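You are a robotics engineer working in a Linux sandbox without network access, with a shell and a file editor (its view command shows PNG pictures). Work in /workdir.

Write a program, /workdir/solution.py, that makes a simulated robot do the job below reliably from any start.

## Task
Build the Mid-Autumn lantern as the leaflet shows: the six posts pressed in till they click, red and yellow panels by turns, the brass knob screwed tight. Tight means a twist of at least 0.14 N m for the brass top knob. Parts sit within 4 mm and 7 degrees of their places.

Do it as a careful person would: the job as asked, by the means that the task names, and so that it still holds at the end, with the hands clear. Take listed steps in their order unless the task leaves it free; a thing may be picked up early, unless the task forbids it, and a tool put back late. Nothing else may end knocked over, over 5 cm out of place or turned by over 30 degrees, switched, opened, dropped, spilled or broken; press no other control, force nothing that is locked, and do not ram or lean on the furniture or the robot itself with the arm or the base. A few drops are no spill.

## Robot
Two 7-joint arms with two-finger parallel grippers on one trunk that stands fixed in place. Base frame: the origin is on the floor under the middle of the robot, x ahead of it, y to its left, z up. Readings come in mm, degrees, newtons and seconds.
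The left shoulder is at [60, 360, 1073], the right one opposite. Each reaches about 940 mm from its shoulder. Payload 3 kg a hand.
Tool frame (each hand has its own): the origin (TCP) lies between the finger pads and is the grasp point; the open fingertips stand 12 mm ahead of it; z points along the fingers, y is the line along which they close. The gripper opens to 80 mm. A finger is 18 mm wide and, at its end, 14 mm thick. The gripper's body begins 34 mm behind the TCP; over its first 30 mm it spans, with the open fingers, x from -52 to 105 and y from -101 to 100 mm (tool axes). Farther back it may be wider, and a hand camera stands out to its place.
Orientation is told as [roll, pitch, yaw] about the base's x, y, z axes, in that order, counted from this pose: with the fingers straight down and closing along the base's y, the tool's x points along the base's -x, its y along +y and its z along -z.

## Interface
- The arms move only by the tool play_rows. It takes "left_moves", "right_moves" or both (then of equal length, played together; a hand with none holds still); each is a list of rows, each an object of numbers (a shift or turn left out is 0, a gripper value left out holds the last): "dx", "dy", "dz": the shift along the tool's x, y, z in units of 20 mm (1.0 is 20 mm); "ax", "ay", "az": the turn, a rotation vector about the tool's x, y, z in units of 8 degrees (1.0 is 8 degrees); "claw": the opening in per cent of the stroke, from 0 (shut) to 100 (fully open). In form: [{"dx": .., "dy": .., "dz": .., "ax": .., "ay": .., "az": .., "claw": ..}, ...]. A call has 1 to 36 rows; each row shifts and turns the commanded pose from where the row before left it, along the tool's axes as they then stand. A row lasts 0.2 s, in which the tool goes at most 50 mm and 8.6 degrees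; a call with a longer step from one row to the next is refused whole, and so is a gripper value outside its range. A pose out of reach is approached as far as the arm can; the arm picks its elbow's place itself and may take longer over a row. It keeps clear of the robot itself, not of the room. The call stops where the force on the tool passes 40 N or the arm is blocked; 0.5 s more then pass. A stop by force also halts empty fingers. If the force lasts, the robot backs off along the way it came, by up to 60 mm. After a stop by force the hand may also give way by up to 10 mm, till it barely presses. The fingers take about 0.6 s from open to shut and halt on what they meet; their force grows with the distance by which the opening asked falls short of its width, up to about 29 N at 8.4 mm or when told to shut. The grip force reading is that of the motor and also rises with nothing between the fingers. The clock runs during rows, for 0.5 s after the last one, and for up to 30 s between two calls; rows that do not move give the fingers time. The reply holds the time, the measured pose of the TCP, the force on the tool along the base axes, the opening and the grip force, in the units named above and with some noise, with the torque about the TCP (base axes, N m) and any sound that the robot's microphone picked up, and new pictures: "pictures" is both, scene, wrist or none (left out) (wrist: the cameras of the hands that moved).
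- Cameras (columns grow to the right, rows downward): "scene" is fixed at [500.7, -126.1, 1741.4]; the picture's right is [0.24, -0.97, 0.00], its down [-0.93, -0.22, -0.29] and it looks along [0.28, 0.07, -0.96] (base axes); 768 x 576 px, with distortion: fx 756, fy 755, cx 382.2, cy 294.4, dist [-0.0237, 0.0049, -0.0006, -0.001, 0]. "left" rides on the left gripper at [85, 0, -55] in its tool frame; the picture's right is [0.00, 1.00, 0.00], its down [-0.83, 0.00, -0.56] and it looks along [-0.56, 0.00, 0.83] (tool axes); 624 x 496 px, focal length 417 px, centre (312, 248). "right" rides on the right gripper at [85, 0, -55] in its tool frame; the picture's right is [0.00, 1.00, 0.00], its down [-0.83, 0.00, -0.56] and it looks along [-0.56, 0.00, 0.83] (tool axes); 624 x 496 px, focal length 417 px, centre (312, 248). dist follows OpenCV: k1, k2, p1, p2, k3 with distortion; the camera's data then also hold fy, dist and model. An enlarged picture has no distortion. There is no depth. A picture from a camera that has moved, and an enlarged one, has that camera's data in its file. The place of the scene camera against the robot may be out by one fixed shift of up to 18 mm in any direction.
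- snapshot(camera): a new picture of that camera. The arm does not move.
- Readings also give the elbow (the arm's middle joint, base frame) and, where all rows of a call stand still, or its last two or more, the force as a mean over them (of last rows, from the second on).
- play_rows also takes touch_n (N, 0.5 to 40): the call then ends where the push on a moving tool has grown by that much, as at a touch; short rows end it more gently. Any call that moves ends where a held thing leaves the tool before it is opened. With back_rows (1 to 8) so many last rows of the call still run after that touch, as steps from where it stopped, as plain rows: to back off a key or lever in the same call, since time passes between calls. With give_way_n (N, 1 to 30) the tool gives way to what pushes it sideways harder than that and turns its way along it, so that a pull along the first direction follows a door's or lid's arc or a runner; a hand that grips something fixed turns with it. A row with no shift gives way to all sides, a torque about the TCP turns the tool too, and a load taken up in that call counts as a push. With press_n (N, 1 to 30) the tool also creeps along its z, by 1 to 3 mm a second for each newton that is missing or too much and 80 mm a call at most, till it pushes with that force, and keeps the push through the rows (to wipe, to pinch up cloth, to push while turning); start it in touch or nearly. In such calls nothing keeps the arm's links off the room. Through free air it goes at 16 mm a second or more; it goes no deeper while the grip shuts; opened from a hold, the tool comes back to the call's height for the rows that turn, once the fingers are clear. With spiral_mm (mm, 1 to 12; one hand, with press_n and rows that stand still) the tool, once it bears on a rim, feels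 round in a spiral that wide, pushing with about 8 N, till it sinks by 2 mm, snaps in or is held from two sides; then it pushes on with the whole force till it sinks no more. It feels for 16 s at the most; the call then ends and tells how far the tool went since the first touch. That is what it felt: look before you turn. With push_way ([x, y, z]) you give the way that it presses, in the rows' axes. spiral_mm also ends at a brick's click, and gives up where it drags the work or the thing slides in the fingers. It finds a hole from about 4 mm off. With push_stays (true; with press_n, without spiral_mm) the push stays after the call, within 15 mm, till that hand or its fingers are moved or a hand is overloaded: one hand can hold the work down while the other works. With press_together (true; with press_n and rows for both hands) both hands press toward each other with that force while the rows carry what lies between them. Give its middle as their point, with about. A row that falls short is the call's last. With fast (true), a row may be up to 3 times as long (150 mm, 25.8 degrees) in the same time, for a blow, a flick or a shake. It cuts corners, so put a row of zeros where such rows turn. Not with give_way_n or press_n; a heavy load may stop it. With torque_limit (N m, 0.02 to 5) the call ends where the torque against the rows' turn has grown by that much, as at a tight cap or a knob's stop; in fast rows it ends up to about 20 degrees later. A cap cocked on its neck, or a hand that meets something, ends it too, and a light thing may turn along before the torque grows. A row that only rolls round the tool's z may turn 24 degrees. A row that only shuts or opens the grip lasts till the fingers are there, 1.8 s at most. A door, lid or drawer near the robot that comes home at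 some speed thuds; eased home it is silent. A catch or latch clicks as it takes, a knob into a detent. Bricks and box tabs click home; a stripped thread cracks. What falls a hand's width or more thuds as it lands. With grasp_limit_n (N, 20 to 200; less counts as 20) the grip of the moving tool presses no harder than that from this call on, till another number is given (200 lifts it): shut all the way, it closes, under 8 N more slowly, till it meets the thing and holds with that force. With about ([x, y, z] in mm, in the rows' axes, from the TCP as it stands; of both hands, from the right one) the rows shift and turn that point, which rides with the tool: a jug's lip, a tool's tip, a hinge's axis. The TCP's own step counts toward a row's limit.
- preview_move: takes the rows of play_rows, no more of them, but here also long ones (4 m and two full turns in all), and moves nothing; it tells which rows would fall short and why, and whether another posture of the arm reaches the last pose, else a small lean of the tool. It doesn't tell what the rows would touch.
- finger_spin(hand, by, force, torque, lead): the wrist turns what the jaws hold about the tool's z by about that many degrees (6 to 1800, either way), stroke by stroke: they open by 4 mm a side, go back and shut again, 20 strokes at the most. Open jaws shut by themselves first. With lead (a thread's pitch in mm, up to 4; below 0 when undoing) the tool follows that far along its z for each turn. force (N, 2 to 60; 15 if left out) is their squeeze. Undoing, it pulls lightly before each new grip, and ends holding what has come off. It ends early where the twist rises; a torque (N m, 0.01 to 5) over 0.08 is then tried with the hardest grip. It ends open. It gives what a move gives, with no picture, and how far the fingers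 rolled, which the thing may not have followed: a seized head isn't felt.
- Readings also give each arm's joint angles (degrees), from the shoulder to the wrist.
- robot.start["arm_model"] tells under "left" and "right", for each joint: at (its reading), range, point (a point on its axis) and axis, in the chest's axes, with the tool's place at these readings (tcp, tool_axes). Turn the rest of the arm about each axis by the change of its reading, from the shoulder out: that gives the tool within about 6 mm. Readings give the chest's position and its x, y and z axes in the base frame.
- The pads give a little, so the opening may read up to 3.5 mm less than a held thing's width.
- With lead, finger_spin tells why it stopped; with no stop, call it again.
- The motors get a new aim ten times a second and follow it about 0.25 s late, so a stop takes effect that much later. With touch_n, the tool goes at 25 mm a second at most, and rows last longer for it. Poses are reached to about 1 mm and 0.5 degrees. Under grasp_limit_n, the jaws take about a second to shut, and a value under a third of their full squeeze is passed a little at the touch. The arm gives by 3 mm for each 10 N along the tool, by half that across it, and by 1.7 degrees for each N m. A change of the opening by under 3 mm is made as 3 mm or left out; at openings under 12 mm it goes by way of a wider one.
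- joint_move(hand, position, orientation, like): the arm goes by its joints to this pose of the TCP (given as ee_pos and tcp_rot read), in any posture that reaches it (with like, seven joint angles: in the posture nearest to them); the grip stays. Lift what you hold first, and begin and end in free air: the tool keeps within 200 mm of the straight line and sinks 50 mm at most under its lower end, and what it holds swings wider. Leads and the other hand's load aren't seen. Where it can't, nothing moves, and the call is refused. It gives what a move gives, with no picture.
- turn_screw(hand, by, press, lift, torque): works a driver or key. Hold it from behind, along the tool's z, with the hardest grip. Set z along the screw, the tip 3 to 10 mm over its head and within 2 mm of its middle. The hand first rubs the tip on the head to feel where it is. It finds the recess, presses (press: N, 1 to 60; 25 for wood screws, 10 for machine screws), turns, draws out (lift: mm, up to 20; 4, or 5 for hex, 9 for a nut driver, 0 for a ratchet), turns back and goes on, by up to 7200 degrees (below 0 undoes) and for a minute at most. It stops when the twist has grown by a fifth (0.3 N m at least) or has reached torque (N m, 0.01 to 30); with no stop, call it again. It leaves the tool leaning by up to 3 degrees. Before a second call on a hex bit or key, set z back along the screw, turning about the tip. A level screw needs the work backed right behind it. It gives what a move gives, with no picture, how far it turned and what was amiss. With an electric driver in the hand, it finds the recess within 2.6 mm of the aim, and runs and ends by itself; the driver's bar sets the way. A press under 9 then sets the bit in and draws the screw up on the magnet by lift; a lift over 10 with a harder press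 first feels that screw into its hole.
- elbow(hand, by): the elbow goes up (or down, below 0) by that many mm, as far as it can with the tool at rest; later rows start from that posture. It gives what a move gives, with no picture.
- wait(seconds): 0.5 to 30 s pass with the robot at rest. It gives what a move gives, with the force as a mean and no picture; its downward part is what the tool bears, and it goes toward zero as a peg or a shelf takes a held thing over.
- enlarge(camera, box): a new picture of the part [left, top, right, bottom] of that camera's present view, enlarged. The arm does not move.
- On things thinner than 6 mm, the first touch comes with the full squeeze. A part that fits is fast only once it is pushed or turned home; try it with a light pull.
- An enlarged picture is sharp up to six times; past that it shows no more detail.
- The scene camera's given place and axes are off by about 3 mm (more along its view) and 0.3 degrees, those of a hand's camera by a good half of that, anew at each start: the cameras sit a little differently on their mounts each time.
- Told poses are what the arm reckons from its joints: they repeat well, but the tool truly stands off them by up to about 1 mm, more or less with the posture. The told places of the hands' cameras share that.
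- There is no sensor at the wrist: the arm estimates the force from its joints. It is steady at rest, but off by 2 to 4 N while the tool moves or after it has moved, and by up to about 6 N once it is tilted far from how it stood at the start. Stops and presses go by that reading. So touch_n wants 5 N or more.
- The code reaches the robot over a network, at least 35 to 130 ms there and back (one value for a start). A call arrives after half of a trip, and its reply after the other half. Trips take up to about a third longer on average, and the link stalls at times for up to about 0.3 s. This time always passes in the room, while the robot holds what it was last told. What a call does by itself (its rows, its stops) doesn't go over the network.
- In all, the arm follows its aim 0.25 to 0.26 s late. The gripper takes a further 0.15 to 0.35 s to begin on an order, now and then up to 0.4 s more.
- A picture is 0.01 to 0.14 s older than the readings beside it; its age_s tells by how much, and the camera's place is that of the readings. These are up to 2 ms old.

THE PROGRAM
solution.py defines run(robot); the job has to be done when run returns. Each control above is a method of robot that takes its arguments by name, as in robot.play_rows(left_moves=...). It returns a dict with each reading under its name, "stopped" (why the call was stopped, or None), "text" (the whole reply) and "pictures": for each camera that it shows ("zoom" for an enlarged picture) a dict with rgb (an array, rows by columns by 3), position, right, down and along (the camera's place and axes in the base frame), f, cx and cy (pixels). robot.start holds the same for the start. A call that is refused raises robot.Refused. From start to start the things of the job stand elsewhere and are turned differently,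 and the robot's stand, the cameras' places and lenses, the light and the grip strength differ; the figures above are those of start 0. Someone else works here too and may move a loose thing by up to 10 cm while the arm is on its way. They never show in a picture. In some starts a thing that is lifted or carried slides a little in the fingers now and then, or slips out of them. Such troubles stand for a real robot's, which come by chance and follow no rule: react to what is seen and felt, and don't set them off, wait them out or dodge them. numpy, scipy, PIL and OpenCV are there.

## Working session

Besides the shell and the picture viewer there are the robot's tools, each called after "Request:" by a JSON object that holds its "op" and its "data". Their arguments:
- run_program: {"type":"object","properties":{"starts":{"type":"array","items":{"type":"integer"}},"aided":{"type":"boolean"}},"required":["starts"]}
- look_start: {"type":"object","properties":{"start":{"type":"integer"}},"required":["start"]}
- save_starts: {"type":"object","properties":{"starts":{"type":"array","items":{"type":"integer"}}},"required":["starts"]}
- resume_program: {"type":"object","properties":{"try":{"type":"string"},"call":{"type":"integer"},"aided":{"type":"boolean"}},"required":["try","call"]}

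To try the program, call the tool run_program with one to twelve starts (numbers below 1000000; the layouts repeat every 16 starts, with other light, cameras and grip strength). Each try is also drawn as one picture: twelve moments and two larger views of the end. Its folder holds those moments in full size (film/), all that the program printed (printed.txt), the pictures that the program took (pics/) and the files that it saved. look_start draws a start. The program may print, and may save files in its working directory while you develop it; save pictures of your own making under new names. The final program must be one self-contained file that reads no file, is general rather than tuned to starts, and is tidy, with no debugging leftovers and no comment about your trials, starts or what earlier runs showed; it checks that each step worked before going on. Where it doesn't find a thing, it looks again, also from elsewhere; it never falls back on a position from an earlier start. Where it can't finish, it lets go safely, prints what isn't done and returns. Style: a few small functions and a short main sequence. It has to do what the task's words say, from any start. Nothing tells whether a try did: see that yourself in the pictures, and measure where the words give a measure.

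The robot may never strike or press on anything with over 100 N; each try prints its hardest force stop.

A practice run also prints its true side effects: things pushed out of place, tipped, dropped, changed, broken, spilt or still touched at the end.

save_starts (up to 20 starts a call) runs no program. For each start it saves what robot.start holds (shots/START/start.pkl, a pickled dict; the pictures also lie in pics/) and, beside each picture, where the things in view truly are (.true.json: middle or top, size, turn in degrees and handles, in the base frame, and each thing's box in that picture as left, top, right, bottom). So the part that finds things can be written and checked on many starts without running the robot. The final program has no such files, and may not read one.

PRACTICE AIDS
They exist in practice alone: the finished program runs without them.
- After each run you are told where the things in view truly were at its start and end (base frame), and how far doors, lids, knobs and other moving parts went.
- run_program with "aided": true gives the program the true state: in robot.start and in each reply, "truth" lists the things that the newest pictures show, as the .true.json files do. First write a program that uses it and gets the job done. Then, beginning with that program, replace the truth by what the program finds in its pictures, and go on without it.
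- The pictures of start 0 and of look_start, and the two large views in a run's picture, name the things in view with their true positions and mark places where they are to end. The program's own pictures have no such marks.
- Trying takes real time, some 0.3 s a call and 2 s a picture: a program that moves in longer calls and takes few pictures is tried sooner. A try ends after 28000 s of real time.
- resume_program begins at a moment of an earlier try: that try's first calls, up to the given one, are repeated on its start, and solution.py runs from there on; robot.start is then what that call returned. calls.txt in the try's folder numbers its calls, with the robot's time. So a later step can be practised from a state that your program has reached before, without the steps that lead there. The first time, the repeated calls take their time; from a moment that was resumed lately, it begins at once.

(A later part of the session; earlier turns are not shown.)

```bash
cd /workdir && cat src/d_hand.py src/e_bench.py
```

```text
# ---------------------------------------------------------------- the hands

CLEAR = 945.0  # nothing in the workplace is as tall as this
FINGERS, BODY = slice(6), slice(6, None)  # among the hand's boxes


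def hand_boxes(opening):
    """The hand as boxes (low corner, high corner) in the tool frame."""
    gap = opening / 2
    fingers = [((-9, gap, -7), (9, gap + 14, 12)), ((-10, gap + 1, -20), (10, gap + 20, -7)),
               ((-11, gap + 1, -34), (11, gap + 26, -20))]
    mirrored = [((a[0], -b[1], a[2]), (b[0], -a[1], b[2])) for a, b in fingers]
    return np.array(fingers + mirrored + [
        ((-20, -101, -107), (20, 101, -34)), ((-52, -15, -88), (-20, 15, -45)),
        ((72, -15, -80), (100, 15, -46)), ((20, -15, -92), (90, 15, -70)),
        ((-44, -44, -260), (44, 44, -107))], float)


def lowest(at, opening, parts):
    """The height of the lowest point of these parts of the hand, for one place of the tool or many."""
    heights = hand_boxes(opening)[parts] * at[..., None, None, 2, :3]
    return at[..., 2, 3] + heights.min(-2).sum(-1).min(-1)


def berth(at):
    """Points all over the room that one hand leaves to the other."""
    return apply(at, np.vstack([box(low - 8, high + 8, 14) for low, high in hand_boxes(50)]))


class Hand:
    def __init__(self, robot, side):
        self.robot, self.side, self.state = robot, side, robot.start
        self.sign = 1 if side == "left" else -1
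        self.shoulder = np.array([60.0, 360.0 * self.sign, 1073.0])
        self.white, self.mount, self.heard, self.last_pick = None, np.zeros(6), "", None
        self.resync()

    def read(self, name):
        return self.state[f"{self.side}_{name}"]

    def measured(self):
        return tool([*self.read("ee_pos"), *self.read("tcp_rot")[::-1]])

    def mid_yaw(self, point):
        """The yaw at which the last joint is in the middle of its range."""
        return heading(point - self.shoulder) - 45 * self.sign

    def pose_of(self, matrix, near=None):
        """The pose with the yaw nearest to the given, or else the present one."""
        near = self.pose[3] if near is None else near
        roll, pitch, yaw = Rotation.from_matrix(matrix[:3, :3] * (-1, 1, -1)).as_euler("xyz", degrees=True)
        return np.r_[matrix[:3, 3], near + wrap(yaw - near), pitch, roll]

    def ease(self, pose):
        """Roughly how far (mm) a pose lies within the arm's reach."""
        axis = tool(pose)[:3, 2]
        wrist = pose[:3] - 207 * axis - self.shoulder
        along = wrist @ axis
        stretch = np.hypot(along, norm(wrist - along * axis) - 88)
        twist = abs(pose[3] - self.mid_yaw(pose[:3])) - 1.3 * min(abs(pose[4]), 30)
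        bend = 1.1 * np.degrees(np.arcsin(axis[:2] @ unit(wrist[:2]))) - 0.1 * norm(wrist[:2]) - 0.12 * wrist[2]
        return min(705 - stretch, 3 * (150 - twist), 3 * (13 - bend))

    def clearance(self, pose, opening, cloud):
        """The least distance from the hand and its wrist to the points, and from its body to the table."""
        boxes, frame = hand_boxes(opening), inv(tool(pose))
        local = apply(frame, cloud)
        wrist = local - np.r_[88 * unit(apply(frame, self.shoulder)[:2]), -207]
        wrist_gaps = np.maximum(norm(wrist[:, :2], axis=1) - 115, abs(wrist[:, 2]) - 52)
        local = local[(abs(local[:, :2]) < 115).all(1) & (local[:, 2] < 25), None]
        outside = np.maximum(boxes[:, 0] - local, local - boxes[:, 1])
        gaps = norm(np.maximum(outside, 0), axis=2) + np.minimum(outside.max(2), 0)
        return min(gaps.min(initial=99), wrist_gaps.min(), lowest(tool(pose), opening, BODY) - TABLE)

    def rows(self, poses, pace, turn=7):
        rows, aim, last = [], self.aim, self.pose
        for goal in poses:
            change = np.subtract(goal, last)
            count = np.ceil(max(norm(change[:3]) / pace, norm(change[3:]) / turn))
            for pose in np.linspace(last, goal, int(count) + 1)[1:]:
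                step, aim = inv(aim) @ tool(pose), tool(pose)
                values = np.r_[step[:3, 3] / 20, Rotation.from_matrix(step[:3, :3]).as_rotvec(degrees=True) / 8]
                rows.append(dict(zip(("dx", "dy", "dz", "ax", "ay", "az"), values.tolist())))
            last = goal
        return rows

    def reaches(self, pose, hang):
        reply = self.robot.preview_move(**{self.side + "_moves": self.rows(self.route(pose, hang), 150, 30) + [{}]})
        return "fall short" not in reply["text"]

    def play(self, rows, **options):
        for first in range(0, len(rows), 36):
            self.state = self.robot.play_rows(**{self.side + "_moves": rows[first:first + 36]}, **options)
            self.heard += str(self.state.get("heard", ""))
            if self.state["stopped"]:
                break
        return self.state["stopped"]

    def resync(self):
        """Takes the measured pose as the aim; the joints tell which whole turn its yaw is in."""
        *_, fifth, sixth, last = self.read("joint angles")
        self.aim = self.measured()
        self.pose = self.pose_of(self.aim, self.mid_yaw(self.aim[:3, 3])
                                 + self.sign * (last + 45 + fifth * np.cos(np.radians(sixth))))

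    def slide(self, *poses, pace=40, **options):
        """Moves through the poses in straight lines. Gives the reason if it was stopped."""
        start, goal = self.pose, np.array(poses[-1], float)
        stopped = self.play(self.rows(poses, pace) + [{}] * 2, **options)
        if stopped:
            way = goal[:3] - start[:3]
            share = (self.measured()[:3, 3] - start[:3]) @ way / max(way @ way, 1e-6)
            goal = start + (goal - start) * np.clip(share, 0, 1)
        self.pose, self.aim = goal, tool(goal)
        off = inv(self.aim) @ self.measured() - np.eye(4)
        if norm(off[:, 3]) > 2.0 or abs(off[:3, :3]).max() > 0.011:
            self.resync()
        return stopped

    def push(self, depth):
        """Aims so much lower, whether or not the tool can follow."""
        goal = raised(self.pose, -depth)
        if self.play(self.rows([goal], 3) + [{}] * 2):
            self.resync()
            raise Trouble(f"the {self.side} hand pushed too hard")
        self.pose, self.aim = goal, tool(goal)

    def relax(self):
        self.push(self.pose[2] - self.measured()[2, 3])

    def spin(self, angle):
        """Turns the upright tool about its own axis, clockwise from above."""
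        count = int(np.ceil(abs(angle) / 24))
        if count and self.play([{"az": angle / count / 8}] * count + [{}] * 2):
            self.resync()
            raise Trouble(f"the {self.side} hand was stopped while turning")
        self.aim = self.aim @ place(yaw=angle)
        self.pose = self.pose_of(self.aim, self.pose[3] - angle)

    def lower(self, pose, pace=5):
        """Goes down to the pose by feel; a touch counts if it comes twice. Gives how far short it stopped."""
        for _ in range(2):
            if not self.slide(pose, pace=pace, touch_n=6):
                break
        return self.measured()[2, 3] - pose[2]

    def move(self, *poses, **options):
        """Moves through free air, and makes sure that the last pose is reached."""
        for path in (poses, poses[-1:], poses[-1:]):
            stopped = self.slide(*path, **options)
            gap = norm(self.pose - poses[-1])
            if stopped or gap > 10:
                raise Trouble(f"the {self.side} arm did not get there: {stopped or 'out of reach'}")
            if gap == 0:
                break

    def route(self, pose, hang):
        """The way over the top of everything; a long turn is made upright and well within reach."""
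        start, end = at_height(self.pose, CLEAR + hang), at_height(pose, CLEAR + hang)
        swing = abs(end[3] - start[3]) > 70 and max(norm(start[4:]), norm(end[4:])) > 20
        if not swing and min(map(self.ease, np.linspace(start, end, 9))) >= min(self.ease(start), self.ease(end), 10) - 1:
            return start, end, pose
        return start, self.relaxed(start), self.relaxed(end), end, pose

    def relaxed(self, pose):
        out, middle = pose[:2] - self.shoulder[:2], self.mid_yaw(pose[:3])
        return np.r_[pose[:2] + unit(out) * min(0, 700 - norm(out)), pose[2], np.clip(pose[3], middle - 135, middle + 135), 0, 0]

    def travel(self, pose, hang=10):
        *high, pose = self.route(np.array(pose, float), hang)
        self.move(*high)
        self.sink(pose)

    def sink(self, pose):
        """Goes down among the things, slowly enough to stop at a touch."""
        if norm(pose - self.pose) > 0:
            self.move(pose, pace=25, touch_n=12)

    def resting(self):
        return self.pose[1] * self.sign > 440 and self.pose[0] < 490

    def contortion(self):
        """How far the upper arm has twisted about itself."""
        return abs(self.read("joint angles")[2])

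    def rest(self):
        """Goes aside, and straightens the arm out if it has wound itself up."""
        pose = [480, 450 * self.sign, 1080, 0, 0, 0]
        self.travel(pose)
        if self.contortion() > 20:
            self.state = self.robot.joint_move(hand=self.side, position=pose[:3], orientation=[0, 0, 0],
                                               like=[0, -20, 0, 140, 0, 60, 0])
            self.resync()

    def fingers(self):
        boxes = hand_boxes(self.read("gripper_width"))[FINGERS]
        return apply(self.measured(), np.vstack([box(low, high, 4.6) for low, high in boxes]))

    def grip(self, *openings):
        self.play([row for opening in openings for row in ({"claw": opening / 0.8}, {}, {})])
        return self.read("gripper_width")

    def snapshot(self):
        picture = self.robot.snapshot(camera=self.side)["pictures"][self.side]
        if self.white is None:
            self.white = table_colour(picture)
        self.lens = picture["f"], np.array([picture["cx"], picture["cy"]]), np.array(picture["rgb"].shape[1::-1])
        return View(picture, self.white, self.mount)

    def close_up(self, points, margin=12):
        """An enlarged picture that holds the points."""
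        f, centre, size = self.lens
        local = apply(inv(self.measured() @ CAMERA), points)
        pixels = centre + f * local[:, :2] / local[:, 2:]
        half = max((np.ptp(pixels, axis=0) / 2 + margin * f / local[:, 2].mean()) / size) * size
        half = np.clip(half, size / 12, size / 2)
        middle = np.clip((pixels.min(0) + pixels.max(0)) / 2, half, size - half)
        box = np.r_[middle - half, middle + half].round().astype(int).tolist()
        return View(self.robot.enlarge(camera=self.side, box=box)["pictures"]["zoom"], self.white, self.mount)


CAMERA = place(85, 0, -55, pitch=-34.2) @ place(yaw=90)


def at_height(pose, least):
    """The pose raised to the least height, and so that the hand's body passes over everything."""
    return raised(pose, max(0, least - pose[2], CLEAR - 8 - lowest(tool(pose), 0, BODY)))


def raised(pose, by):
    return pose + np.array([0, 0, by, 0, 0, 0])


def backed(pose, by):
    """The pose moved upward in the plane between the fingers."""
    across = tool(pose)[:3, 1]
    return pose + np.r_[by * unit((0, 0, 1) - across[2] * across), 0, 0, 0]


def watching(point, distance, yaw, pitch):
    """The pose from which the hand's camera looks straight at a point."""
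    return np.r_[point - apply(tool([0, 0, 0, yaw, pitch]) @ CAMERA, (0, 0, distance)), yaw, pitch, 0]



# ---------------------------------------------------------------- the workplace

WHOLE_TABLE, WORKPLACE = ((530, 925), (-700, 700)), ((545, 870), (-540, 500))
ON_TABLE = 5, 5, 0, 0, 0, 3  # how far a thing may be off, along and about its x, y, z
IN_HAND = {"candle": (1.5, 1, 1.5, 0.5, 1, 0.5), "drum": (1.5, 1, 1.5, 0, 0, 0), "post": (1.5, 1, 3, 0.5, 3, 0.5),
           "panel": (1.5, 1, 3, 0.5, 5, 0.5), "frame": (1.5, 1, 2, 0.5, 4, 0.5), "roof": (1.5, 1, 2, 0.5, 1, 0.5),
           "knob": (1.5, 1, 3, 0, 0, 0)}
SLIPS = {"post": [(7, 0), (14, 0), (21, 0)], "panel": [(5, -3), (10, -6)], "knob": [(6, 0)]}  # slide and swing
SEEN = 0.3  # a thing is there if this share of its edges agrees
# or, where it may lie any way round, if its shape matches so well
FOUND = {"post": 0.56, "candle": 0.57, "knob": 0.58, "drum": 0.6, "roof": 0.6, "base": 0.6, "frame": 0.62, "panel": 0.66}


class Bench:
    """The hands, and each thing with its place on what carries it: the table, a hand or another thing."""

    def __init__(self, robot):
        self.left, self.right = self.hands = Hand(robot, "left"), Hand(robot, "right")
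        self.things, self.unsure, self.lost, self.fence = {}, {"knob"}, set(), NOWHERE
        self.surveys, self.holds_tried, self.upset = 0, [], False

    def origin(self, carrier):
        if carrier is None:
            return np.eye(4)
        return getattr(self, carrier).measured() if carrier in ("left", "right") else self.where(carrier)

    def where(self, name):
        carrier, at = self.things[name]
        return self.origin(carrier) @ at

    def note(self, name, at, carrier=None):
        self.things[name] = carrier, inv(self.origin(carrier)) @ at

    def lose(self, name):
        self.note(name, self.where(name))
        self.lost.add(name)

    def holder(self, name):
        return next((hand for hand in self.hands if self.things[name][0] == hand.side), None)

    def carried_by(self, carrier):
        return [name for name in self.things if self.things[name][0] == carrier]

    def cloud(self, *without):
        """Points all over the things, but for the lost and the named ones and what they carry."""
        names = [name for name, (carrier, _) in self.things.items() if not {name, carrier} & {*without, *self.lost}]
        return np.vstack([NOWHERE] + [bulk(name, self.where(name)) for name in names])

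    def obstacles(self, *without):
        return np.vstack([self.cloud(*without), self.fence])

    def other(self, hand):
        return self.left if hand is self.right else self.right

    def use(self, hand):
        """Gets the other hand out of the way, and this one into a good posture."""
        other = self.other(hand)
        if not other.resting() and not self.carried_by(other.side):
            other.rest()
        if hand.contortion() > 65 and not self.carried_by(hand.side):
            hand.rest()
        return hand

    def overview(self, hand, y):
        self.use(hand).travel([600, y, 1085, 0, 10, 0])
        hand.grip(80)
        return hand.snapshot()

    def survey(self):
        """Pictures of the whole workplace, from other points each time."""
        aside = (0, 35, -35)[self.surveys % 3]
        self.surveys += 1
        return [self.overview(hand, y + aside) for hand, y in
                ((self.right, -330), (self.right, -90), (self.left, 50), (self.left, 290))]


def unhidden(model, at, eye, cloud):
    """The edges that no point of the cloud hides from the eye."""
    sight, cloud = apply(at, model[:, :3]) - eye, cloud - eye
    along = unit(sight) @ cloud.T
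    hides = ((cloud ** 2).sum(1) - along ** 2 < 10) & (along < norm(sight, axis=1)[:, None] - 8)
    return model[~hides.any(1)]


def measure(bench, hand, name):
    """Fits a thing in a close-up from where the hand stands, and notes its place if the fit is good.

    Gives the share of its edges that agree, or None if too few of them can be seen from there.
    """
    carrier, at = bench.things[name][0], bench.where(name)
    held = carrier == hand.side
    model = EDGES.get("held " * held + kind(name), EDGES[kind(name)])
    view = hand.close_up(apply(at, model[:, :3]), 9 + 6 * held + model[:, 6].max())
    others = np.vstack([bulk(other, bench.where(other)) for other in bench.things.keys() - bench.lost - {name}]
                       + [hand.fingers()])
    pivot = place(*apply(inv(at), hand.measured()[:3, 3]) * held)
    best, agree = at, None
    for slide, swing in [(0, 0)] + SLIPS.get(kind(name), []) * held:
        guess, edges_seen = at @ pivot @ place(z=-slide, pitch=swing), turned(model, inv(pivot))
        edges_seen = unhidden(edges_seen, guess, view.eye, others)
        edges_seen = edges_seen[outline(view, edges_seen, guess)[2] > 0]
        if len(edges_seen) >= 15 and (agree or 0) < 0.8:
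            guess = shifted(view, edges_seen, guess, 5 if held else 9)
            found, share = fit([view], edges_seen, guess, IN_HAND[kind(name)] if held else ON_TABLE, 3)
            if agree is None or share > agree + 0.06:
                best, agree = found @ inv(pivot), share
    print("   measured", name, agree and round(agree, 2), (inv(at) @ best)[:3, 3])
    if agree and agree > (0.6 if held else 0.4):
        bench.note(name, best, carrier)
    return agree


def confirm(bench, hand, name, least=SEEN):
    agree = measure(bench, hand, name)
    if agree is not None and agree < least:
        raise Trouble(f"the {kind(name)} is not where it should be")


def find(bench, views, name, area):
    at, score = search(views, name, area, taken=bench.cloud())
    print(name, at[:2, 3], score)
    if score < 0.7:
        raise Trouble(f"the {name} is not to be seen")
    bench.note(name, at)


def find_all(bench):
    views, bench.things = bench.survey(), {}
    find(bench, views, "base", WORKPLACE)
    bench.things["rod"] = "base", place()
    middle = bench.where("base")[1, 3]
    zone = WORKPLACE[0], (middle - 430, middle + 480)  # other work goes on to either side
    for name in ("frame", "roof", "post rack", "panel rack", "drum", "candle"):
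        find(bench, views, name, zone)
    bench.note("knob", max((search([view], "knob", zone) for view in views), key=lambda found: found[1])[0])
    faces = [apply(bench.where("panel rack"), grid(range(-14, 15, 4), y, range(100, 118, 4))) for y in PANEL_SEATS]
    redness = [np.nanmean([view.colour("red", face) for view in views]) for face in faces]
    for i, seat in enumerate(np.argsort(redness)[::-1]):  # panels 0 to 2 are the red ones
        bench.things[f"panel {i}"] = "panel rack", place(0, PANEL_SEATS[seat], 12)
        bench.things[f"post {i}"] = "post rack", place(0, POST_SEATS[i], 12)
    cloud = bench.cloud()
    back, right, left = cloud[:, 0].max() + 12, min(cloud[:, 1].min() - 30, middle - 430), max(cloud[:, 1].max() + 30, middle + 450)
    bench.fence = np.vstack([grid(back, np.arange(right, left, 12), np.arange(TABLE, 1000, 12)),
                             grid(np.arange(TABLE_EDGE, back, 12), (right, left), TABLE - 10),
                             grid(np.arange(TABLE_EDGE + 190, back, 12), (right, left), np.arange(TABLE, TABLE + 90, 12))])


def fit_mount(views, name, at, mount):
    """Fits a thing and the camera's mounting together, beginning with the shift that makes the views agree."""
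    rough = [search([view], name, around(at[:3, 3], 25), heading(at[:, 0]))[0] for view in views]
    at = place(*np.mean(rough, 0)[:3, 3], heading(rough[0][:, 0]))
    mount[:2] += np.mean([view.axes[:2] @ (at - seen)[:3, 3] for view, seen in zip(views, rough)], 0)
    return fit(views, EDGES[name], at, (3, 3, 0.5, 0, 0, 3), 4, mount)


def calibrate(bench, hand, name):
    """Finds how the camera sits on the hand, from pictures of a thing taken all round."""
    at, views, mount = bench.where(name), [], hand.mount.copy()
    outward = heading(at[:3, 3] - bench.use(hand).shoulder)
    for turn, pitch, distance, aside in ((10, 0, 380, 125), (10, 0, 380, -125), (-160, 30, 360, 125), (-160, 30, 360, -125)):
        yaw = outward + turn * hand.sign
        hand.travel(watching(at[:3, 3] + polar(aside, yaw + 90), distance, yaw, pitch))
        views.append(hand.close_up(apply(at, ring(85, 15))))
    at, agree = fit_mount(views, name, at, mount)
    print(hand.side, "mount", mount.round(2), agree, at[:3, 3].round(2), heading(at[:, 0]))
    if agree < 0.62:
        bench.lose(name)
        raise Trouble(f"the {name} is not where it should be")
    hand.mount = mount
    bench.note(name, at)


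def around(point, reach):
    return [(max(c - reach, low), min(c + reach, high)) for c, (low, high) in zip(point, WHOLE_TABLE)]


def look_round(bench, point):
    """Brings the handier camera to four places over a point, and gives its hand at each."""
    tours = []
    for hand, turn, pitch in itertools.product(bench.hands, range(-135, 136, 45), (20, 34, 45)):
        middle = watching(point, 340, hand.mid_yaw(point) + turn, pitch)
        too_far = max(berth(tool(middle))[:, 0].max() + 130 - bench.fence[:, 0].max(), 0)
        middle[0] -= too_far
        poses = [middle + np.r_[aside, 0, 0, 0] for aside in ring(105, 0, 4, middle[3] + 45)]
        tours.append((min(*map(hand.ease, poses), 60) - abs(pitch - 34) - too_far / 4 + 30 * hand.mount.any(), hand, poses))
    _, hand, poses = max(tours, key=lambda tour: tour[0])
    bench.use(hand)
    for pose in poses:
        if hand.reaches(pose, 10):
            hand.travel(at_height(pose, CLEAR + 10))
            hand.grip(80)
            yield hand


def locate(bench, name, guess):
    """Looks closely how a loose thing stands or lies near the guessed place. Tells if it is there."""
    points = bulk(name, guess)
    views = [hand.close_up(points, 30) for hand in look_round(bench, points.mean(0))]
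    at, score = hunt(views, name, around(points.mean(0), 50), bench.cloud(name))
    print("   located", name, round(score, 2), bulk(name, at).mean(0), "tilt", round(tilt(at)), "heading", round(heading(at[:, 2])))
    if found := score > FOUND[kind(name)]:
        bench.note(name, at)
        bench.lost.discard(name)
        bench.unsure.discard(name)
    return found


def make_sure(bench, name):
    """Looks at a thing whose place is only roughly known."""
    if name in bench.lost:
        raise NoWay(f"the {kind(name)} cannot be found")
    if name in bench.unsure and not locate(bench, name, bench.where(name)):
        bench.lose(name)
        raise Trouble(f"the {kind(name)} is not where it was")
```

```bash
cd /workdir && cat src/f_carry.py src/f_room.py
```

```text
# ---------------------------------------------------------------- picking up and putting down

class Hold(namedtuple("Hold", "x z yaw pitch width spare skew cost", defaults=(0, 0))):
    """The pose of a hand on a thing, the width between the pads, and how much wider they open."""

    @property
    def matrix(self):
        return place(yaw=self.yaw) @ place(self.x, 0, self.z, roll=self.skew) @ tool((0, 0, 0, 0, self.pitch))


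def side_holds(alongs, leans, depths, width, skews=(0,), yaw=0):
    """Holds across a fallen part: so far along it, leaning so to its top, with the fingertips so deep past its axis."""
    return [Hold(way * (polar(1, abs(lean)) @ (12, 9, 0) - depth), along, yaw, way * (90 - lean),
                 width + abs(skew) / 5, 14, skew, abs(skew) / 10 + 3 * (depth < max(depths)))
            for along, lean, depth, skew, way in itertools.product(alongs, leans, depths, skews, (1, -1))]


# Holds on a standing part. A lean lets the hand pass the rod, or reach farther.
HOLDS = {
    "candle": [Hold(0, 79, 0, pitch, 16, 20) for pitch in (45, 55)],
    "drum": [Hold(0, 84, 0, pitch, 15, 20) for pitch in (45, 55)],
    "base": [Hold(0, 190, yaw, pitch, 4.7, 25) for pitch in (20, -20, 35, -35) for yaw in range(0, 360, 20)],
    "post": [Hold(0, 111, 0, pitch, 12, 14) for pitch in (0, 12, -12, 22, -22, 30, -30)],
    "panel": [Hold(9.5, 117.5, 0, 30, 3.2, 8), Hold(12, 117.5, 0, 25, 3.2, 8)],
    "frame": [Hold(34, 13.5, 0, 0, 6.2, 14)],
    "roof": [Hold(0, 43 + abs(pitch) / 10, 0, pitch, 25, 20) for pitch in (0, 12, -12, 22, -22)],
    "knob": [Hold(0, 16, 0, 0, 21, 16), Hold(0, 22, 0, 0, 21, 16, cost=6)],
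}
LEANS = 0, 15, -15, 30, -30, 42, -42
SIDE_HOLDS = {
    "candle": side_holds((34, 54, 74), LEANS, (7, 2.5), 17) + side_holds((7,), LEANS[:5], (8,), 37),
    "drum": side_holds((62,), (0, 20, -20), (5,), 53) + side_holds((52,), (-30,), (5,), 53) + side_holds((79,), (0, 20), (8,), 15),
    "knob": side_holds((9.5,), (0, 20, -20, 40, -40), (8.5, 2), 21, (0, 15, -15, 30, -30)),
    "post": side_holds((12, 30, 50, 70, 90, 110), LEANS, (10, 4.5), 12),
    "panel": side_holds((15, 35, 58), LEANS, (8, 2.2), 47, yaw=90) + side_holds((15, 35, 58), LEANS, (-10,), 3.2),
}
# Holds by which a fallen part can be stood on the table, or which leave its top free for the other hand.
RIGHTING = {
    "candle": side_holds((72,), (35, 42), (7, 3), 17)[1::2],
    "drum": [Hold(0, 84, 0, pitch, 15, 14) for pitch in (-45, -55)],
    "knob": side_holds((13.5,), (46,), (9.3,), 21)[1::2],
    "post": [hold for hold in SIDE_HOLDS["post"] if hold.z <= min(70, 2.2 * abs(hold.pitch) - (115 if hold.pitch < 0 else 165))],
    "panel": [hold for hold in SIDE_HOLDS["panel"] if -90 <= hold.pitch <= -50 - hold.z / 1.6],
}
Plan = namedtuple("Plan", "hand hold hang start end")  # hang: how far the thing is below the hand on the way


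def ways(hand, hold, name, wheres, cloud):
    """The poses in which the hand has this hold on a thing at these places, with merit and hang; the best first."""
    found, matrix, opening = [], hold.matrix, hold.width + hold.spare
    same = (np.reshape(wheres, (-1, 1, 4, 4)) @ TURNS.get(kind(name), ROUND)).reshape(-1, 4, 4)
    for at in same[((same @ matrix)[:, 2, 2] < -0.44) & (lowest(same @ matrix, opening, FINGERS) > TABLE - 0.5)]:
        pose = hand.pose_of(at @ matrix, hand.mid_yaw(at[:3, 3]))
        hang = 0 if name == "base" else pose[2] - bulk(name, at)[:, 2].min()  # the base is never lifted high
        ease = min(hand.ease(pose), hand.ease(at_height(pose, CLEAR + hang)))
        if ease > 0 and (gap := hand.clearance(pose, opening, cloud)) > 0:
            gaps = [hand.clearance(raised(backed(pose, 32), height), opening, cloud) for height in (0, 50, 100)]
            merit = min(gap, *gaps, ease / 2, 10) + min(ease, 120) / 100
            if merit > 1.5:
                found.append((merit - abs(pose[4]) / 10 - abs(pose[5]) / 5, hang, pose))
    return sorted(found, key=lambda way: -way[0])


def plan(bench, name, goals, holds, hands=None):
    """Chooses a hand, its hold, and its poses where the thing is and at one of the goals."""
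    make_sure(bench, name)
    cloud, giver, options = bench.obstacles(name), bench.holder(name), []
    near = berth(giver.measured()) if giver else cloud
    for hand, hold in itertools.product(hands or bench.hands, holds[kind(name)]):
        starts = ways(hand, hold, name, [bench.where(name)], near) if hand is not giver else []
        ends = ways(hand, hold, name, goals, cloud) if starts else []
        if ends:
            cost = hold.cost + 1.5 * bench.holds_tried.count(hold) + 1.5 * hand.resting() + 5 * (not hand.mount.any())
            options.append((min(starts[0][0], ends[0][0]) + starts[0][0] / 20 - cost, hand, hold, starts, ends))
    for _, hand, hold, *both in sorted(options, key=lambda option: -option[0])[:12]:
        hang = max(found[0][1] for found in both)
        poses = [next((way[2] for way in found[:4] if unseen or bench.use(hand).reaches(way[2], hang)), None)
                 for found, unseen in zip(both, (False, giver))]  # a giving arm will have left the goal by then
        if all(pose is not None for pose in poses):
            print("plan", name, hand.side, np.array(hold), [round(f[0][0], 1) for f in both], *poses)
            bench.holds_tried.append(hold)
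            return Plan(hand, hold, hang, *poses)
    raise NoWay(f"there is no way to carry the {kind(name)}")


def check_grip(hand, hold):
    if not hold.width * 0.5 - 1.5 < hand.read("gripper_width") < hold.width + 4:
        raise Trouble("it is not between the fingers")


def close_on(bench, name, route):
    """Looks at the thing from above, and grips it. Gives the pose aimed at, and the thing's place in the hand."""
    hand, hold, _, pose, _ = route
    bench.note(name, tool(pose) @ inv(hold.matrix), bench.things[name][0])
    if name != "base" and tilt(bench.where(name)) < 5:  # at the base's rod the hand leans too far to see its foot
        confirm(bench, hand, name)
        pose = hand.pose_of(bench.where(name) @ hold.matrix)
    hand.grip(hold.width + (24 if bench.holder(name) else hold.spare))
    hand.sink(backed(pose, 32))
    if hand.lower(pose, 25) > 2.5:
        raise Trouble("the fingers met something on the way down")
    off = apply(inv(hand.measured()), pose[:3])
    hand.grip(0)
    print("picked", name, hand.read("gripper_width"), off)
    check_grip(hand, hold)
    return pose, place(off[0], 0, off[2]) @ inv(hold.matrix)


def step_back(hand):
    """Lets go of what the other hand holds, and goes aside."""
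    hand.grip(min(hand.read("gripper_width") + 24, 80))
    back = hand.pose_of(hand.aim @ place(z=-60))
    hand.move(back, back + (-40, 120 * hand.sign, 0, 0, 0, 0))
    hand.rest()


def pick(bench, name, route):
    """Takes hold of a thing, on the table or out of the other hand."""
    giver = bench.holder(name)
    bench.use(route.hand).travel(at_height(backed(route.start, 60 if giver else 32), CLEAR + 10))
    try:
        pose, grasp = close_on(bench, name, route)
    except Trouble:
        if not giver:
            bench.lose(name)
        raise
    route.hand.last_pick = route._replace(start=pose), bench.things[name][0]
    bench.things[name] = route.hand.side, grasp
    if giver:
        step_back(giver)


def let_go(bench, name, route, at, carrier=None):
    hand, width = route.hand, route.hand.read("gripper_width")
    hand.grip(width + 3.4, width + route.hold.spare)  # the first gap is too narrow to topple in
    bench.note(name, at, carrier)
    if carrier is None and kind(name) in LYING:  # it may roll or topple
        bench.unsure.add(name)
    hand.move(backed(hand.pose, 32), at_height(backed(hand.pose, 32), CLEAR + 10))


def set_down(bench, name, route):
    hand, hold, *_, end = route
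    check_grip(hand, hold)
    if hand.lower(raised(end, -0.5)) > 15:
        raise Trouble("it met something on the way down")
    let_go(bench, name, route, tool(end) @ inv(hold.matrix))


def fetch(bench, name, route, pose):
    pick(bench, name, route)
    route.hand.move(backed(route.hand.pose, 25), pace=15)
    route.hand.travel(pose, route.hang)
    check_grip(route.hand, route.hold)


def carry(bench, name, route):
    """Takes a thing to another place on the table."""
    fetch(bench, name, route, raised(route.end, 20))
    set_down(bench, name, route)


def free_spots(cloud, room, wish):
    """Places on the table that are so far from all the points and a little apart, the nearest to the wish first."""
    spots = grid(np.arange(TABLE_EDGE + np.clip(room, 70, 95), 850, 10), np.arange(-500, 450, 10), TABLE)
    between = (spots[:, 1] > cloud[:, 1].min()) & (spots[:, 1] < cloud[:, 1].max())
    spots = spots[between & (KDTree(cloud[:, :2]).query(spots[:, :2])[0] > room)]
    chosen = []
    for spot in spots[np.argsort(norm((spots[:, :2] - wish) * (4, 1), axis=1))]:
        if all(norm(spot - other) > 25 + 2 * len(chosen) for other in chosen):
            chosen.append(spot)
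    if not chosen:
        raise NoWay("there is no free place")
    return chosen


# ---------------------------------------------------------------- righting what has fallen, and making room

SLENDER = "post", "panel"  # these do not stand on the table, so one hand passes them to the other


def able(bench, hands, name, at, holds):
    """Those of the hands that could hold a thing at this place."""
    cloud = bench.obstacles(name)
    return [hand for hand in hands if any(ways(hand, hold, name, [at], cloud) for hold in holds[kind(name)])]


def landings(bench, name, spots, hands):
    """Goals and holds for leaving a thing on one of the spots: standing, or else lying ready for one of the hands."""
    upright = [place(*spot, yaw) for spot in spots for yaw in (0, 30)]
    grounds = np.array([place(*spot, yaw) for spot in spots for yaw in range(0, 360, 30)])
    if kind(name) not in SLENDER:
        yield upright, HOLDS
    if name in ("candle", "drum"):
        yield upright, RIGHTING
    if name == "knob":  # the hand cannot lean far enough; let go at a slant, it tips onto its foot
        yield grounds @ place(z=3, pitch=16), RIGHTING
    if kind(name) in LYING:
        yield [at for at in grounds @ LYING[kind(name)] if able(bench, hands, name, at, RIGHTING)], SIDE_HOLDS


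def shift(bench, name, spots, hands):
    """Takes a loose thing to one of the spots. Tells if there was a way."""
    for goals, holds in landings(bench, name, spots, hands):
        with suppress(NoWay):
            carry(bench, name, plan(bench, name, goals, holds))
            return True
    return False


def hold_out(bench, name, hands):
    """One of the hands picks up a fallen part and holds its top out to the other. Tells if there was a way."""
    for lean, hand in itertools.product((42, 72), hands):
        with suppress(NoWay):
            goals = place(680, -40 * hand.sign, 1000, -90 * hand.sign, lean) @ ROUND[:7:6]
            route = plan(bench, name, goals, RIGHTING, [hand])
            fetch(bench, name, route, route.end)
            return True
    return False


def make_ready(bench, name, goal):
    """Does one move that brings a loose part nearer to being carried upright to the goal. Tells if there was one."""
    hands, room = bench.hands, 45
    if kind(name) in SLENDER:
        hands, room = [bench.other(hand) for hand in able(bench, hands, name, goal, HOLDS)], 72
        if hold_out(bench, name, hands):
            return True
    wish = 620, np.clip(bench.where(name)[1, 3], goal[1, 3] - 200, goal[1, 3] + 280)
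    return shift(bench, name, free_spots(bench.obstacles(name), room, wish)[:12], hands)


def route_to(bench, name, goal):
    """Plans how to carry a part to the goal. One that has fallen or is out of reach is first made ready."""
    for _ in range(5):
        make_sure(bench, name)
        with suppress(NoWay):
            return plan(bench, name, [goal], HOLDS)
        if bench.things[name][0] or not make_ready(bench, name, goal):
            break
    raise NoWay(f"there is no way to carry the {kind(name)}")


def low_way(start, site, cloud):
    """The bent line along which the base keeps farthest from the points."""
    rim = apply(start, np.linspace(ring(83, 0, 6), ring(83, 0, 6, 60), 8).reshape(-1, 3)) - start[:3, 3]
    bends = grid(range(-90, 91, 15), range(-90, 91, 15), 0)
    middles = (start[:3, 3] + site) / 2 + bends
    lines = np.hstack([np.linspace(start[:3, 3], middles, 12, axis=1), np.linspace(middles, site, 12, axis=1)])
    gaps = KDTree(cloud[:, :2]).query((lines[:, :, None] + rim)[..., :2])[0].min(2)
    best = np.argmin(np.exp(-gaps / 4).sum(1) + norm(bends, axis=1) / 1000)
    print("way", lines[best, 11], site, gaps[best].round())
    return lines[best]


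def put_aside(bench, name, room, wish, line):
    """Takes a thing out of the base's way; if no hand can do that, it goes to the middle first."""
    keep_clear = np.vstack([line, (line[:, None] + ring(90, 0, 40)).reshape(-1, 3)])
    aside = bench, name, free_spots(np.vstack([bench.obstacles(name), keep_clear]), room, wish)[:4], bench.hands
    middle = bench, name, free_spots(bench.obstacles(name), room, line[-1, :2])[:4], bench.hands
    if shift(*aside) or shift(*middle) and shift(*aside):
        return
    if KDTree(keep_clear).query(bulk(name, bench.where(name)))[0].min() < 15:
        raise NoWay(f"the {name} cannot be put aside")


def clear_site(bench):
    """Chooses where to build, within easy reach, and clears that place and the way to it."""
    cloud = bench.obstacles("base", "frame", "knob")
    site = free_spots(cloud, 103, (635, -100))[0]
    line = low_way(bench.where("base"), site, cloud)
    if norm(line - bench.where("frame")[:3, 3], axis=1).min() < 180:
        put_aside(bench, "frame", 90, (630, site[1] + 180), line)
    if norm(site - bench.where("knob")[:3, 3]) < 250:
        put_aside(bench, "knob", 45, (610, site[1] + 370), line)
    return line


def bring_base_near(bench):
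    """Carries the base by its rod, just above the table, and turns it so that all its slots can be reached."""
    line = clear_site(bench)
    site, yaw = line[-1], heading(bench.where("base")[:, 0])
    turn = wrap(heading(site - bench.right.shoulder) + 15 - yaw, 60)
    route = plan(bench, "base", [place(*site, yaw + turn)], HOLDS)
    pick(bench, "base", route)
    start = raised(route.hand.pose, 15)
    route.hand.move(start, *(start + np.r_[spot - line[0], 0, 0, 0] for spot in (line[11], site)), raised(route.end, 15), pace=20)
    set_down(bench, "base", route)
```

```bash
cd /workdir && cat src/g_lantern.py src/h_recover.py src/z_main.py
```

```text
# ---------------------------------------------------------------- the steps of the leaflet

# name: heights above its seat at which it first meets the lantern and at which it is let go,
# and how far short of that it may stop
ENTRIES = {"candle": (187, 25, 3), "drum": (167, 5, 3), "post": (12, 0, 6), "panel": (12, -0.7, 5),
           "frame": (67, 0, 3), "roof": (54, 0, 4), "knob": (12, 6.4, 8)}
NUDGES = (0, 0), (0, 0), (0.9, 0), (-0.9, 0), (0, 0.7), (0, -0.7)
TIGHT = 0.15  # N m


def steer(bench, hand, name, goal, entry):
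    """Brings the held thing just over its entry, steering by the measured pose. Gives the pose for the goal."""
    grasp = bench.things[name][1]
    pose = hand.pose_of(goal @ inv(grasp))
    pose[:3] += (goal - tool(pose) @ grasp)[:3, 3]
    hand.move(np.r_[pose[:2], hand.pose[2], pose[3:]])
    for height in (18, 12, 7, 2.5):
        if hand.lower(raised(pose, entry + height), 25 if height == 18 else 3) > 3:
            break
        error = (goal - bench.where(name))[:2, 3]
        pose[:2] += error * (1 if height == 18 else 0.7)
    print("   steered", error @ goal[:2, :2])
    return pose


def seat_part(bench, name, route, carrier, seat, finish):
    """Lines the held thing up with its seat by eye and lowers it there by feel."""
    hand, hold, *_, end = route
    entry, release, slack = ENTRIES[kind(name)]
    hand.heard = ""
    for nudge in NUDGES:
        hand.move(at_height(end, max(890, end[2] - hold.z - release + entry + 30) + hold.z))
        check_grip(hand, hold)
        confirm(bench, hand, name, 0.6)
        confirm(bench, hand, carrier)
        pose = raised(steer(bench, hand, name, bench.where(carrier) @ seat @ place(*nudge), entry), release)
        pose[2] = max(pose[2], end[2] - 1.5)  # a part may sink in the fingers, but it does not rise
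        short = hand.lower(raised(pose, max(entry - 8 - release, 0)), 3)
        if short < 2:
            short = hand.lower(pose, 5 if entry < 100 else 12)
        else:
            short = hand.measured()[2, 3] - pose[2]
        print("   short", short, hand.read("wrist_force"))
        if short < slack and finish(hand, pose):
            return
    raise Trouble("it does not go into its place")


def put_on(bench, name, seat, carrier, finish):
    """Takes a part and sets it at its seat on the carrier. Gives the hand that did it."""
    release = ENTRIES[kind(name)][1]
    hand, hold, hang, _, end = route = route_to(bench, name, bench.where(carrier) @ seat @ place(z=release))
    seat = inv(bench.where(carrier)) @ tool(raised(end, -release)) @ inv(hold.matrix)
    fetch(bench, name, route, at_height(end, CLEAR + hang))
    seat_part(bench, name, route, carrier, seat, finish)
    let_go(bench, name, route, bench.where(carrier) @ seat, carrier)
    return hand


def check_again(bench, name):
    """Looks from elsewhere if a part sits on the lantern."""
    for hand in look_round(bench, bench.where(name)[:3, 3]):
        if (measure(bench, hand, name) or 0) > SEEN + 0.1:
            return hand
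    bench.lose(name)
    raise Trouble("it has not stayed in its place")


def install(bench, name, seat, finish=lambda hand, pose: True):
    """Puts a part on the base, and looks if it has stayed there."""
    if bench.things[name][0] == "base":
        check_again(bench, name)
    else:
        hand = put_on(bench, name, seat, "base", finish)
        measure(bench, hand, "base")
        confirm(bench, hand, name)


def press_home(hand, _):
    """Presses harder and harder till the post clicks."""
    depth = 0
    while "snap" not in hand.heard and depth < 32 and hand.read("wrist_force")[2] < 31:
        step = 4 if depth else 8
        hand.push(step)
        depth += step
    print("   pressed", depth, hand.read("wrist_force"), hand.heard)
    hand.relax()
    if "snap" not in hand.heard:
        raise Trouble("it did not click")
    return True


def start_thread(hand, pose):
    """Pushes the knob over the rod's tip, turns it back, and then forward into the thread."""
    hand.push(4)
    short = hand.measured()[2, 3] - pose[2]
    hand.relax()
    print("   over the tip", short)
    if short < 2.5:
        hand.spin(hand.pose[3] - hand.mid_yaw(hand.pose[:3]) - 120)
        hand.push(2)
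        hand.spin(240)
        hand.relax()
    return short < 2.5


def stroke(hand, start, sweep):
    """Turns the knob, in the end pressing on it so that the lantern stays. Gives the twist (N m) reached."""
    hand.spin(hand.pose[3] - hand.mid_yaw(hand.pose[:3]) - start)
    if hand.grip(0) < 17:
        raise Trouble("the knob is not between the fingers")
    hand.spin(sweep)
    hand.push(5)
    hand.spin(48)
    twist = hand.read("wrist_torque")[2]
    hand.grip(36)
    twist -= hand.read("wrist_torque")[2]
    hand.push(-5)
    print("   stroke", start, sweep, round(twist, 2), hand.read("ee_pos"), hand.heard)
    return twist


def screw_tight(bench, hand):
    """Runs the knob down by long strokes; short ones, gripping it from three sides by turns, make it tight."""
    top = apply(bench.where("rod"), (0, 0, 209))
    pose = np.r_[top, hand.mid_yaw(top) + wrap(hand.pose[3] - hand.mid_yaw(top)), 0, 0]
    hand.travel(at_height(pose, CLEAR + 20))
    hand.grip(36)
    if hand.lower(pose, 25) > 3:
        raise Trouble("the fingers met something on the way down")
    twists = np.zeros(6)  # the last ones; a single reading is too rough to go by
    for count in range(45):
        loose = twists[-3:].max() < 0.08
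        twists = np.r_[twists[1:], stroke(hand, 120, 192) if loose else stroke(hand, 80 * (count % 3) - 60, 0)]
        if (twists >= TIGHT).sum() >= 2 and min(twists[:3].mean(), twists[3:].mean()) > TIGHT / 2:
            return
    raise Trouble("the knob does not get tight")


def fit_knob(bench):
    if bench.things["knob"][0] == "rod":
        hand = check_again(bench, "knob")
    else:
        hand = put_on(bench, "knob", place(z=192), "rod", start_thread)
    screw_tight(bench, hand)


# ---------------------------------------------------------------- when something has gone wrong

def put_back(bench, hand):
    """Puts back what the hand still holds, or notes that it is lost."""
    hand.resync()
    for name in bench.carried_by(hand.side):
        route, carrier = hand.last_pick
        if not bench.other(hand).resting():
            step_back(bench.other(hand))
        if hand.read("gripper_width") < 1.5:
            bench.lose(name)
        elif name == "base":
            set_down(bench, name, route._replace(end=np.r_[hand.pose[:2], route.start[2], hand.pose[3:]]))
        else:
            pose = route.start
            if carrier == bench.other(hand).side:
                spot = free_spots(bench.obstacles(name), 40, (610, route.end[1] + 200 * hand.sign))[0]
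                pose, carrier = hand.pose_of(place(*spot, hand.mid_yaw(spot)) @ route.hold.matrix), None
            hand.travel(raised(pose, 45), route.hang + 20)
            hand.lower(pose)
            let_go(bench, name, route, tool(pose) @ inv(route.hold.matrix), carrier)


def lift_clear(bench, hand):
    if hand.pose[2] < CLEAR + 20:
        hand.grip(min(hand.read("gripper_width") + 4, 80))
        hand.move(at_height(hand.pose, CLEAR + 20))


def note_moves(bench, views):
    """Notes the standing things that are no longer where they were."""
    for name in sorted(MARKS.keys() - bench.lost - {"knob"} & {*bench.carried_by(None)}):
        last = bench.where(name)
        at, score = search(views, name, around(last[:3, 3], 170), heading(last[:, 0]), bench.cloud(name))
        still = likeness(views, MARKS[name][1], grid(*[range(-6, 7, 2)] * 3) + (*last[:2, 3], heading(last[:, 0]))).max()
        print("   again", name, round(still, 2), round(score, 2), at[:2, 3], round(norm((at - last)[:2, 3])))
        if tilt(last) < 5 and score > max(0.8, still + 0.12):
            bench.note(name, at)


def seek(bench, views, name):
    """Looks for a lost thing, farther and farther from where it was last."""
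    last, cloud = np.r_[bulk(name, bench.where(name))[:, :2].mean(0), TABLE], bench.cloud()
    views = views + [hand.snapshot() for hand in look_round(bench, last)]
    for reach in (200, 300, 600):
        guess, score = hunt(views, name, around(last, reach), cloud)
        print("   hunted", name, round(score, 2), bulk(name, guess).mean(0), "tilt", round(tilt(guess)))
        if score > FOUND[kind(name)] - 0.15 and locate(bench, name, guess):
            return
        cloud = np.vstack([cloud, bulk(name, guess)])


def recover(bench):
    """Frees the hands, and looks again at the table."""
    for hand in bench.hands:
        put_back(bench, hand)
        lift_clear(bench, hand)
    if bench.things:
        views = bench.survey()
        note_moves(bench, views)
        for name in sorted(bench.lost):
            seek(bench, views, name)
    bench.upset = False


# ---------------------------------------------------------------- the job

def stages(bench):
    """The job in the leaflet's order. Each stage holds steps that may come in any order, with function and arguments."""
    yield {"find the parts": (find_all,)}
    yield {"check the left camera": (calibrate, bench.left, "frame")}
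    yield {"put on the candle": (install, "candle", place(z=17))}
    yield {"put on the drum": (install, "drum", place(z=37))}
    yield {"bring the base within reach": (bring_base_near,)}
    yield {"check the right camera": (calibrate, bench.right, "base")}
    yield {f"press in post {i + 1}": (install, f"post {i}", place(*polar(68, angle, 17)), press_home)
           for i, angle in enumerate(SIXTHS)}
    for first, angles in ((0, (30, 150, 270)), (3, (90, 210, 330))):
        yield {f"slide in panel {i + 1}": (install, f"panel {i}", place(*polar(58.9, angle, 17), angle + 90))
               for i, angle in enumerate(angles, first)}
    yield {"put on the frame": (install, "frame", place(z=137))}
    yield {"put on the roof": (install, "roof", place(z=150))}
    yield {"screw the knob tight": (fit_knob,)}


def persist(bench, title, step, *arguments):
    """Tries a step, and after a trouble puts things right and tries it again. Tells if it worked."""
    bench.holds_tried, patience = [], 8
    while patience > 0:
        try:
            if bench.upset:
                recover(bench)
            step(bench, *arguments)
            return True
        except (Trouble, bench.left.robot.Refused) as trouble:
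            print(f"Could not {title}: {trouble}.")
            bench.upset = True
            patience -= 3 if isinstance(trouble, NoWay) else 1
    return False


def work_through(bench, stage):
    """Does the steps of a stage, striking them off; one that fails is tried again after the next. Tells if all are done."""
    while title := next((title for title in stage if persist(bench, title, *stage[title])), None):
        del stage[title]
    return not stage


def withdraw(bench):
    """Lets go, and takes both hands out of the way."""
    for action, hand in itertools.product((put_back, lift_clear, lambda _, hand: hand.rest()), bench.hands):
        try:
            action(bench, hand)
        except (Trouble, hand.robot.Refused) as trouble:
            print(f"While withdrawing: {trouble}.")


def run(robot):
    bench = Bench(robot)
    job = list(stages(bench))
    built = all(work_through(bench, stage) for stage in job)
    withdraw(bench)
    print("The lantern is built." if built else f"Not done: {', '.join(itertools.chain(*job))}.")
```

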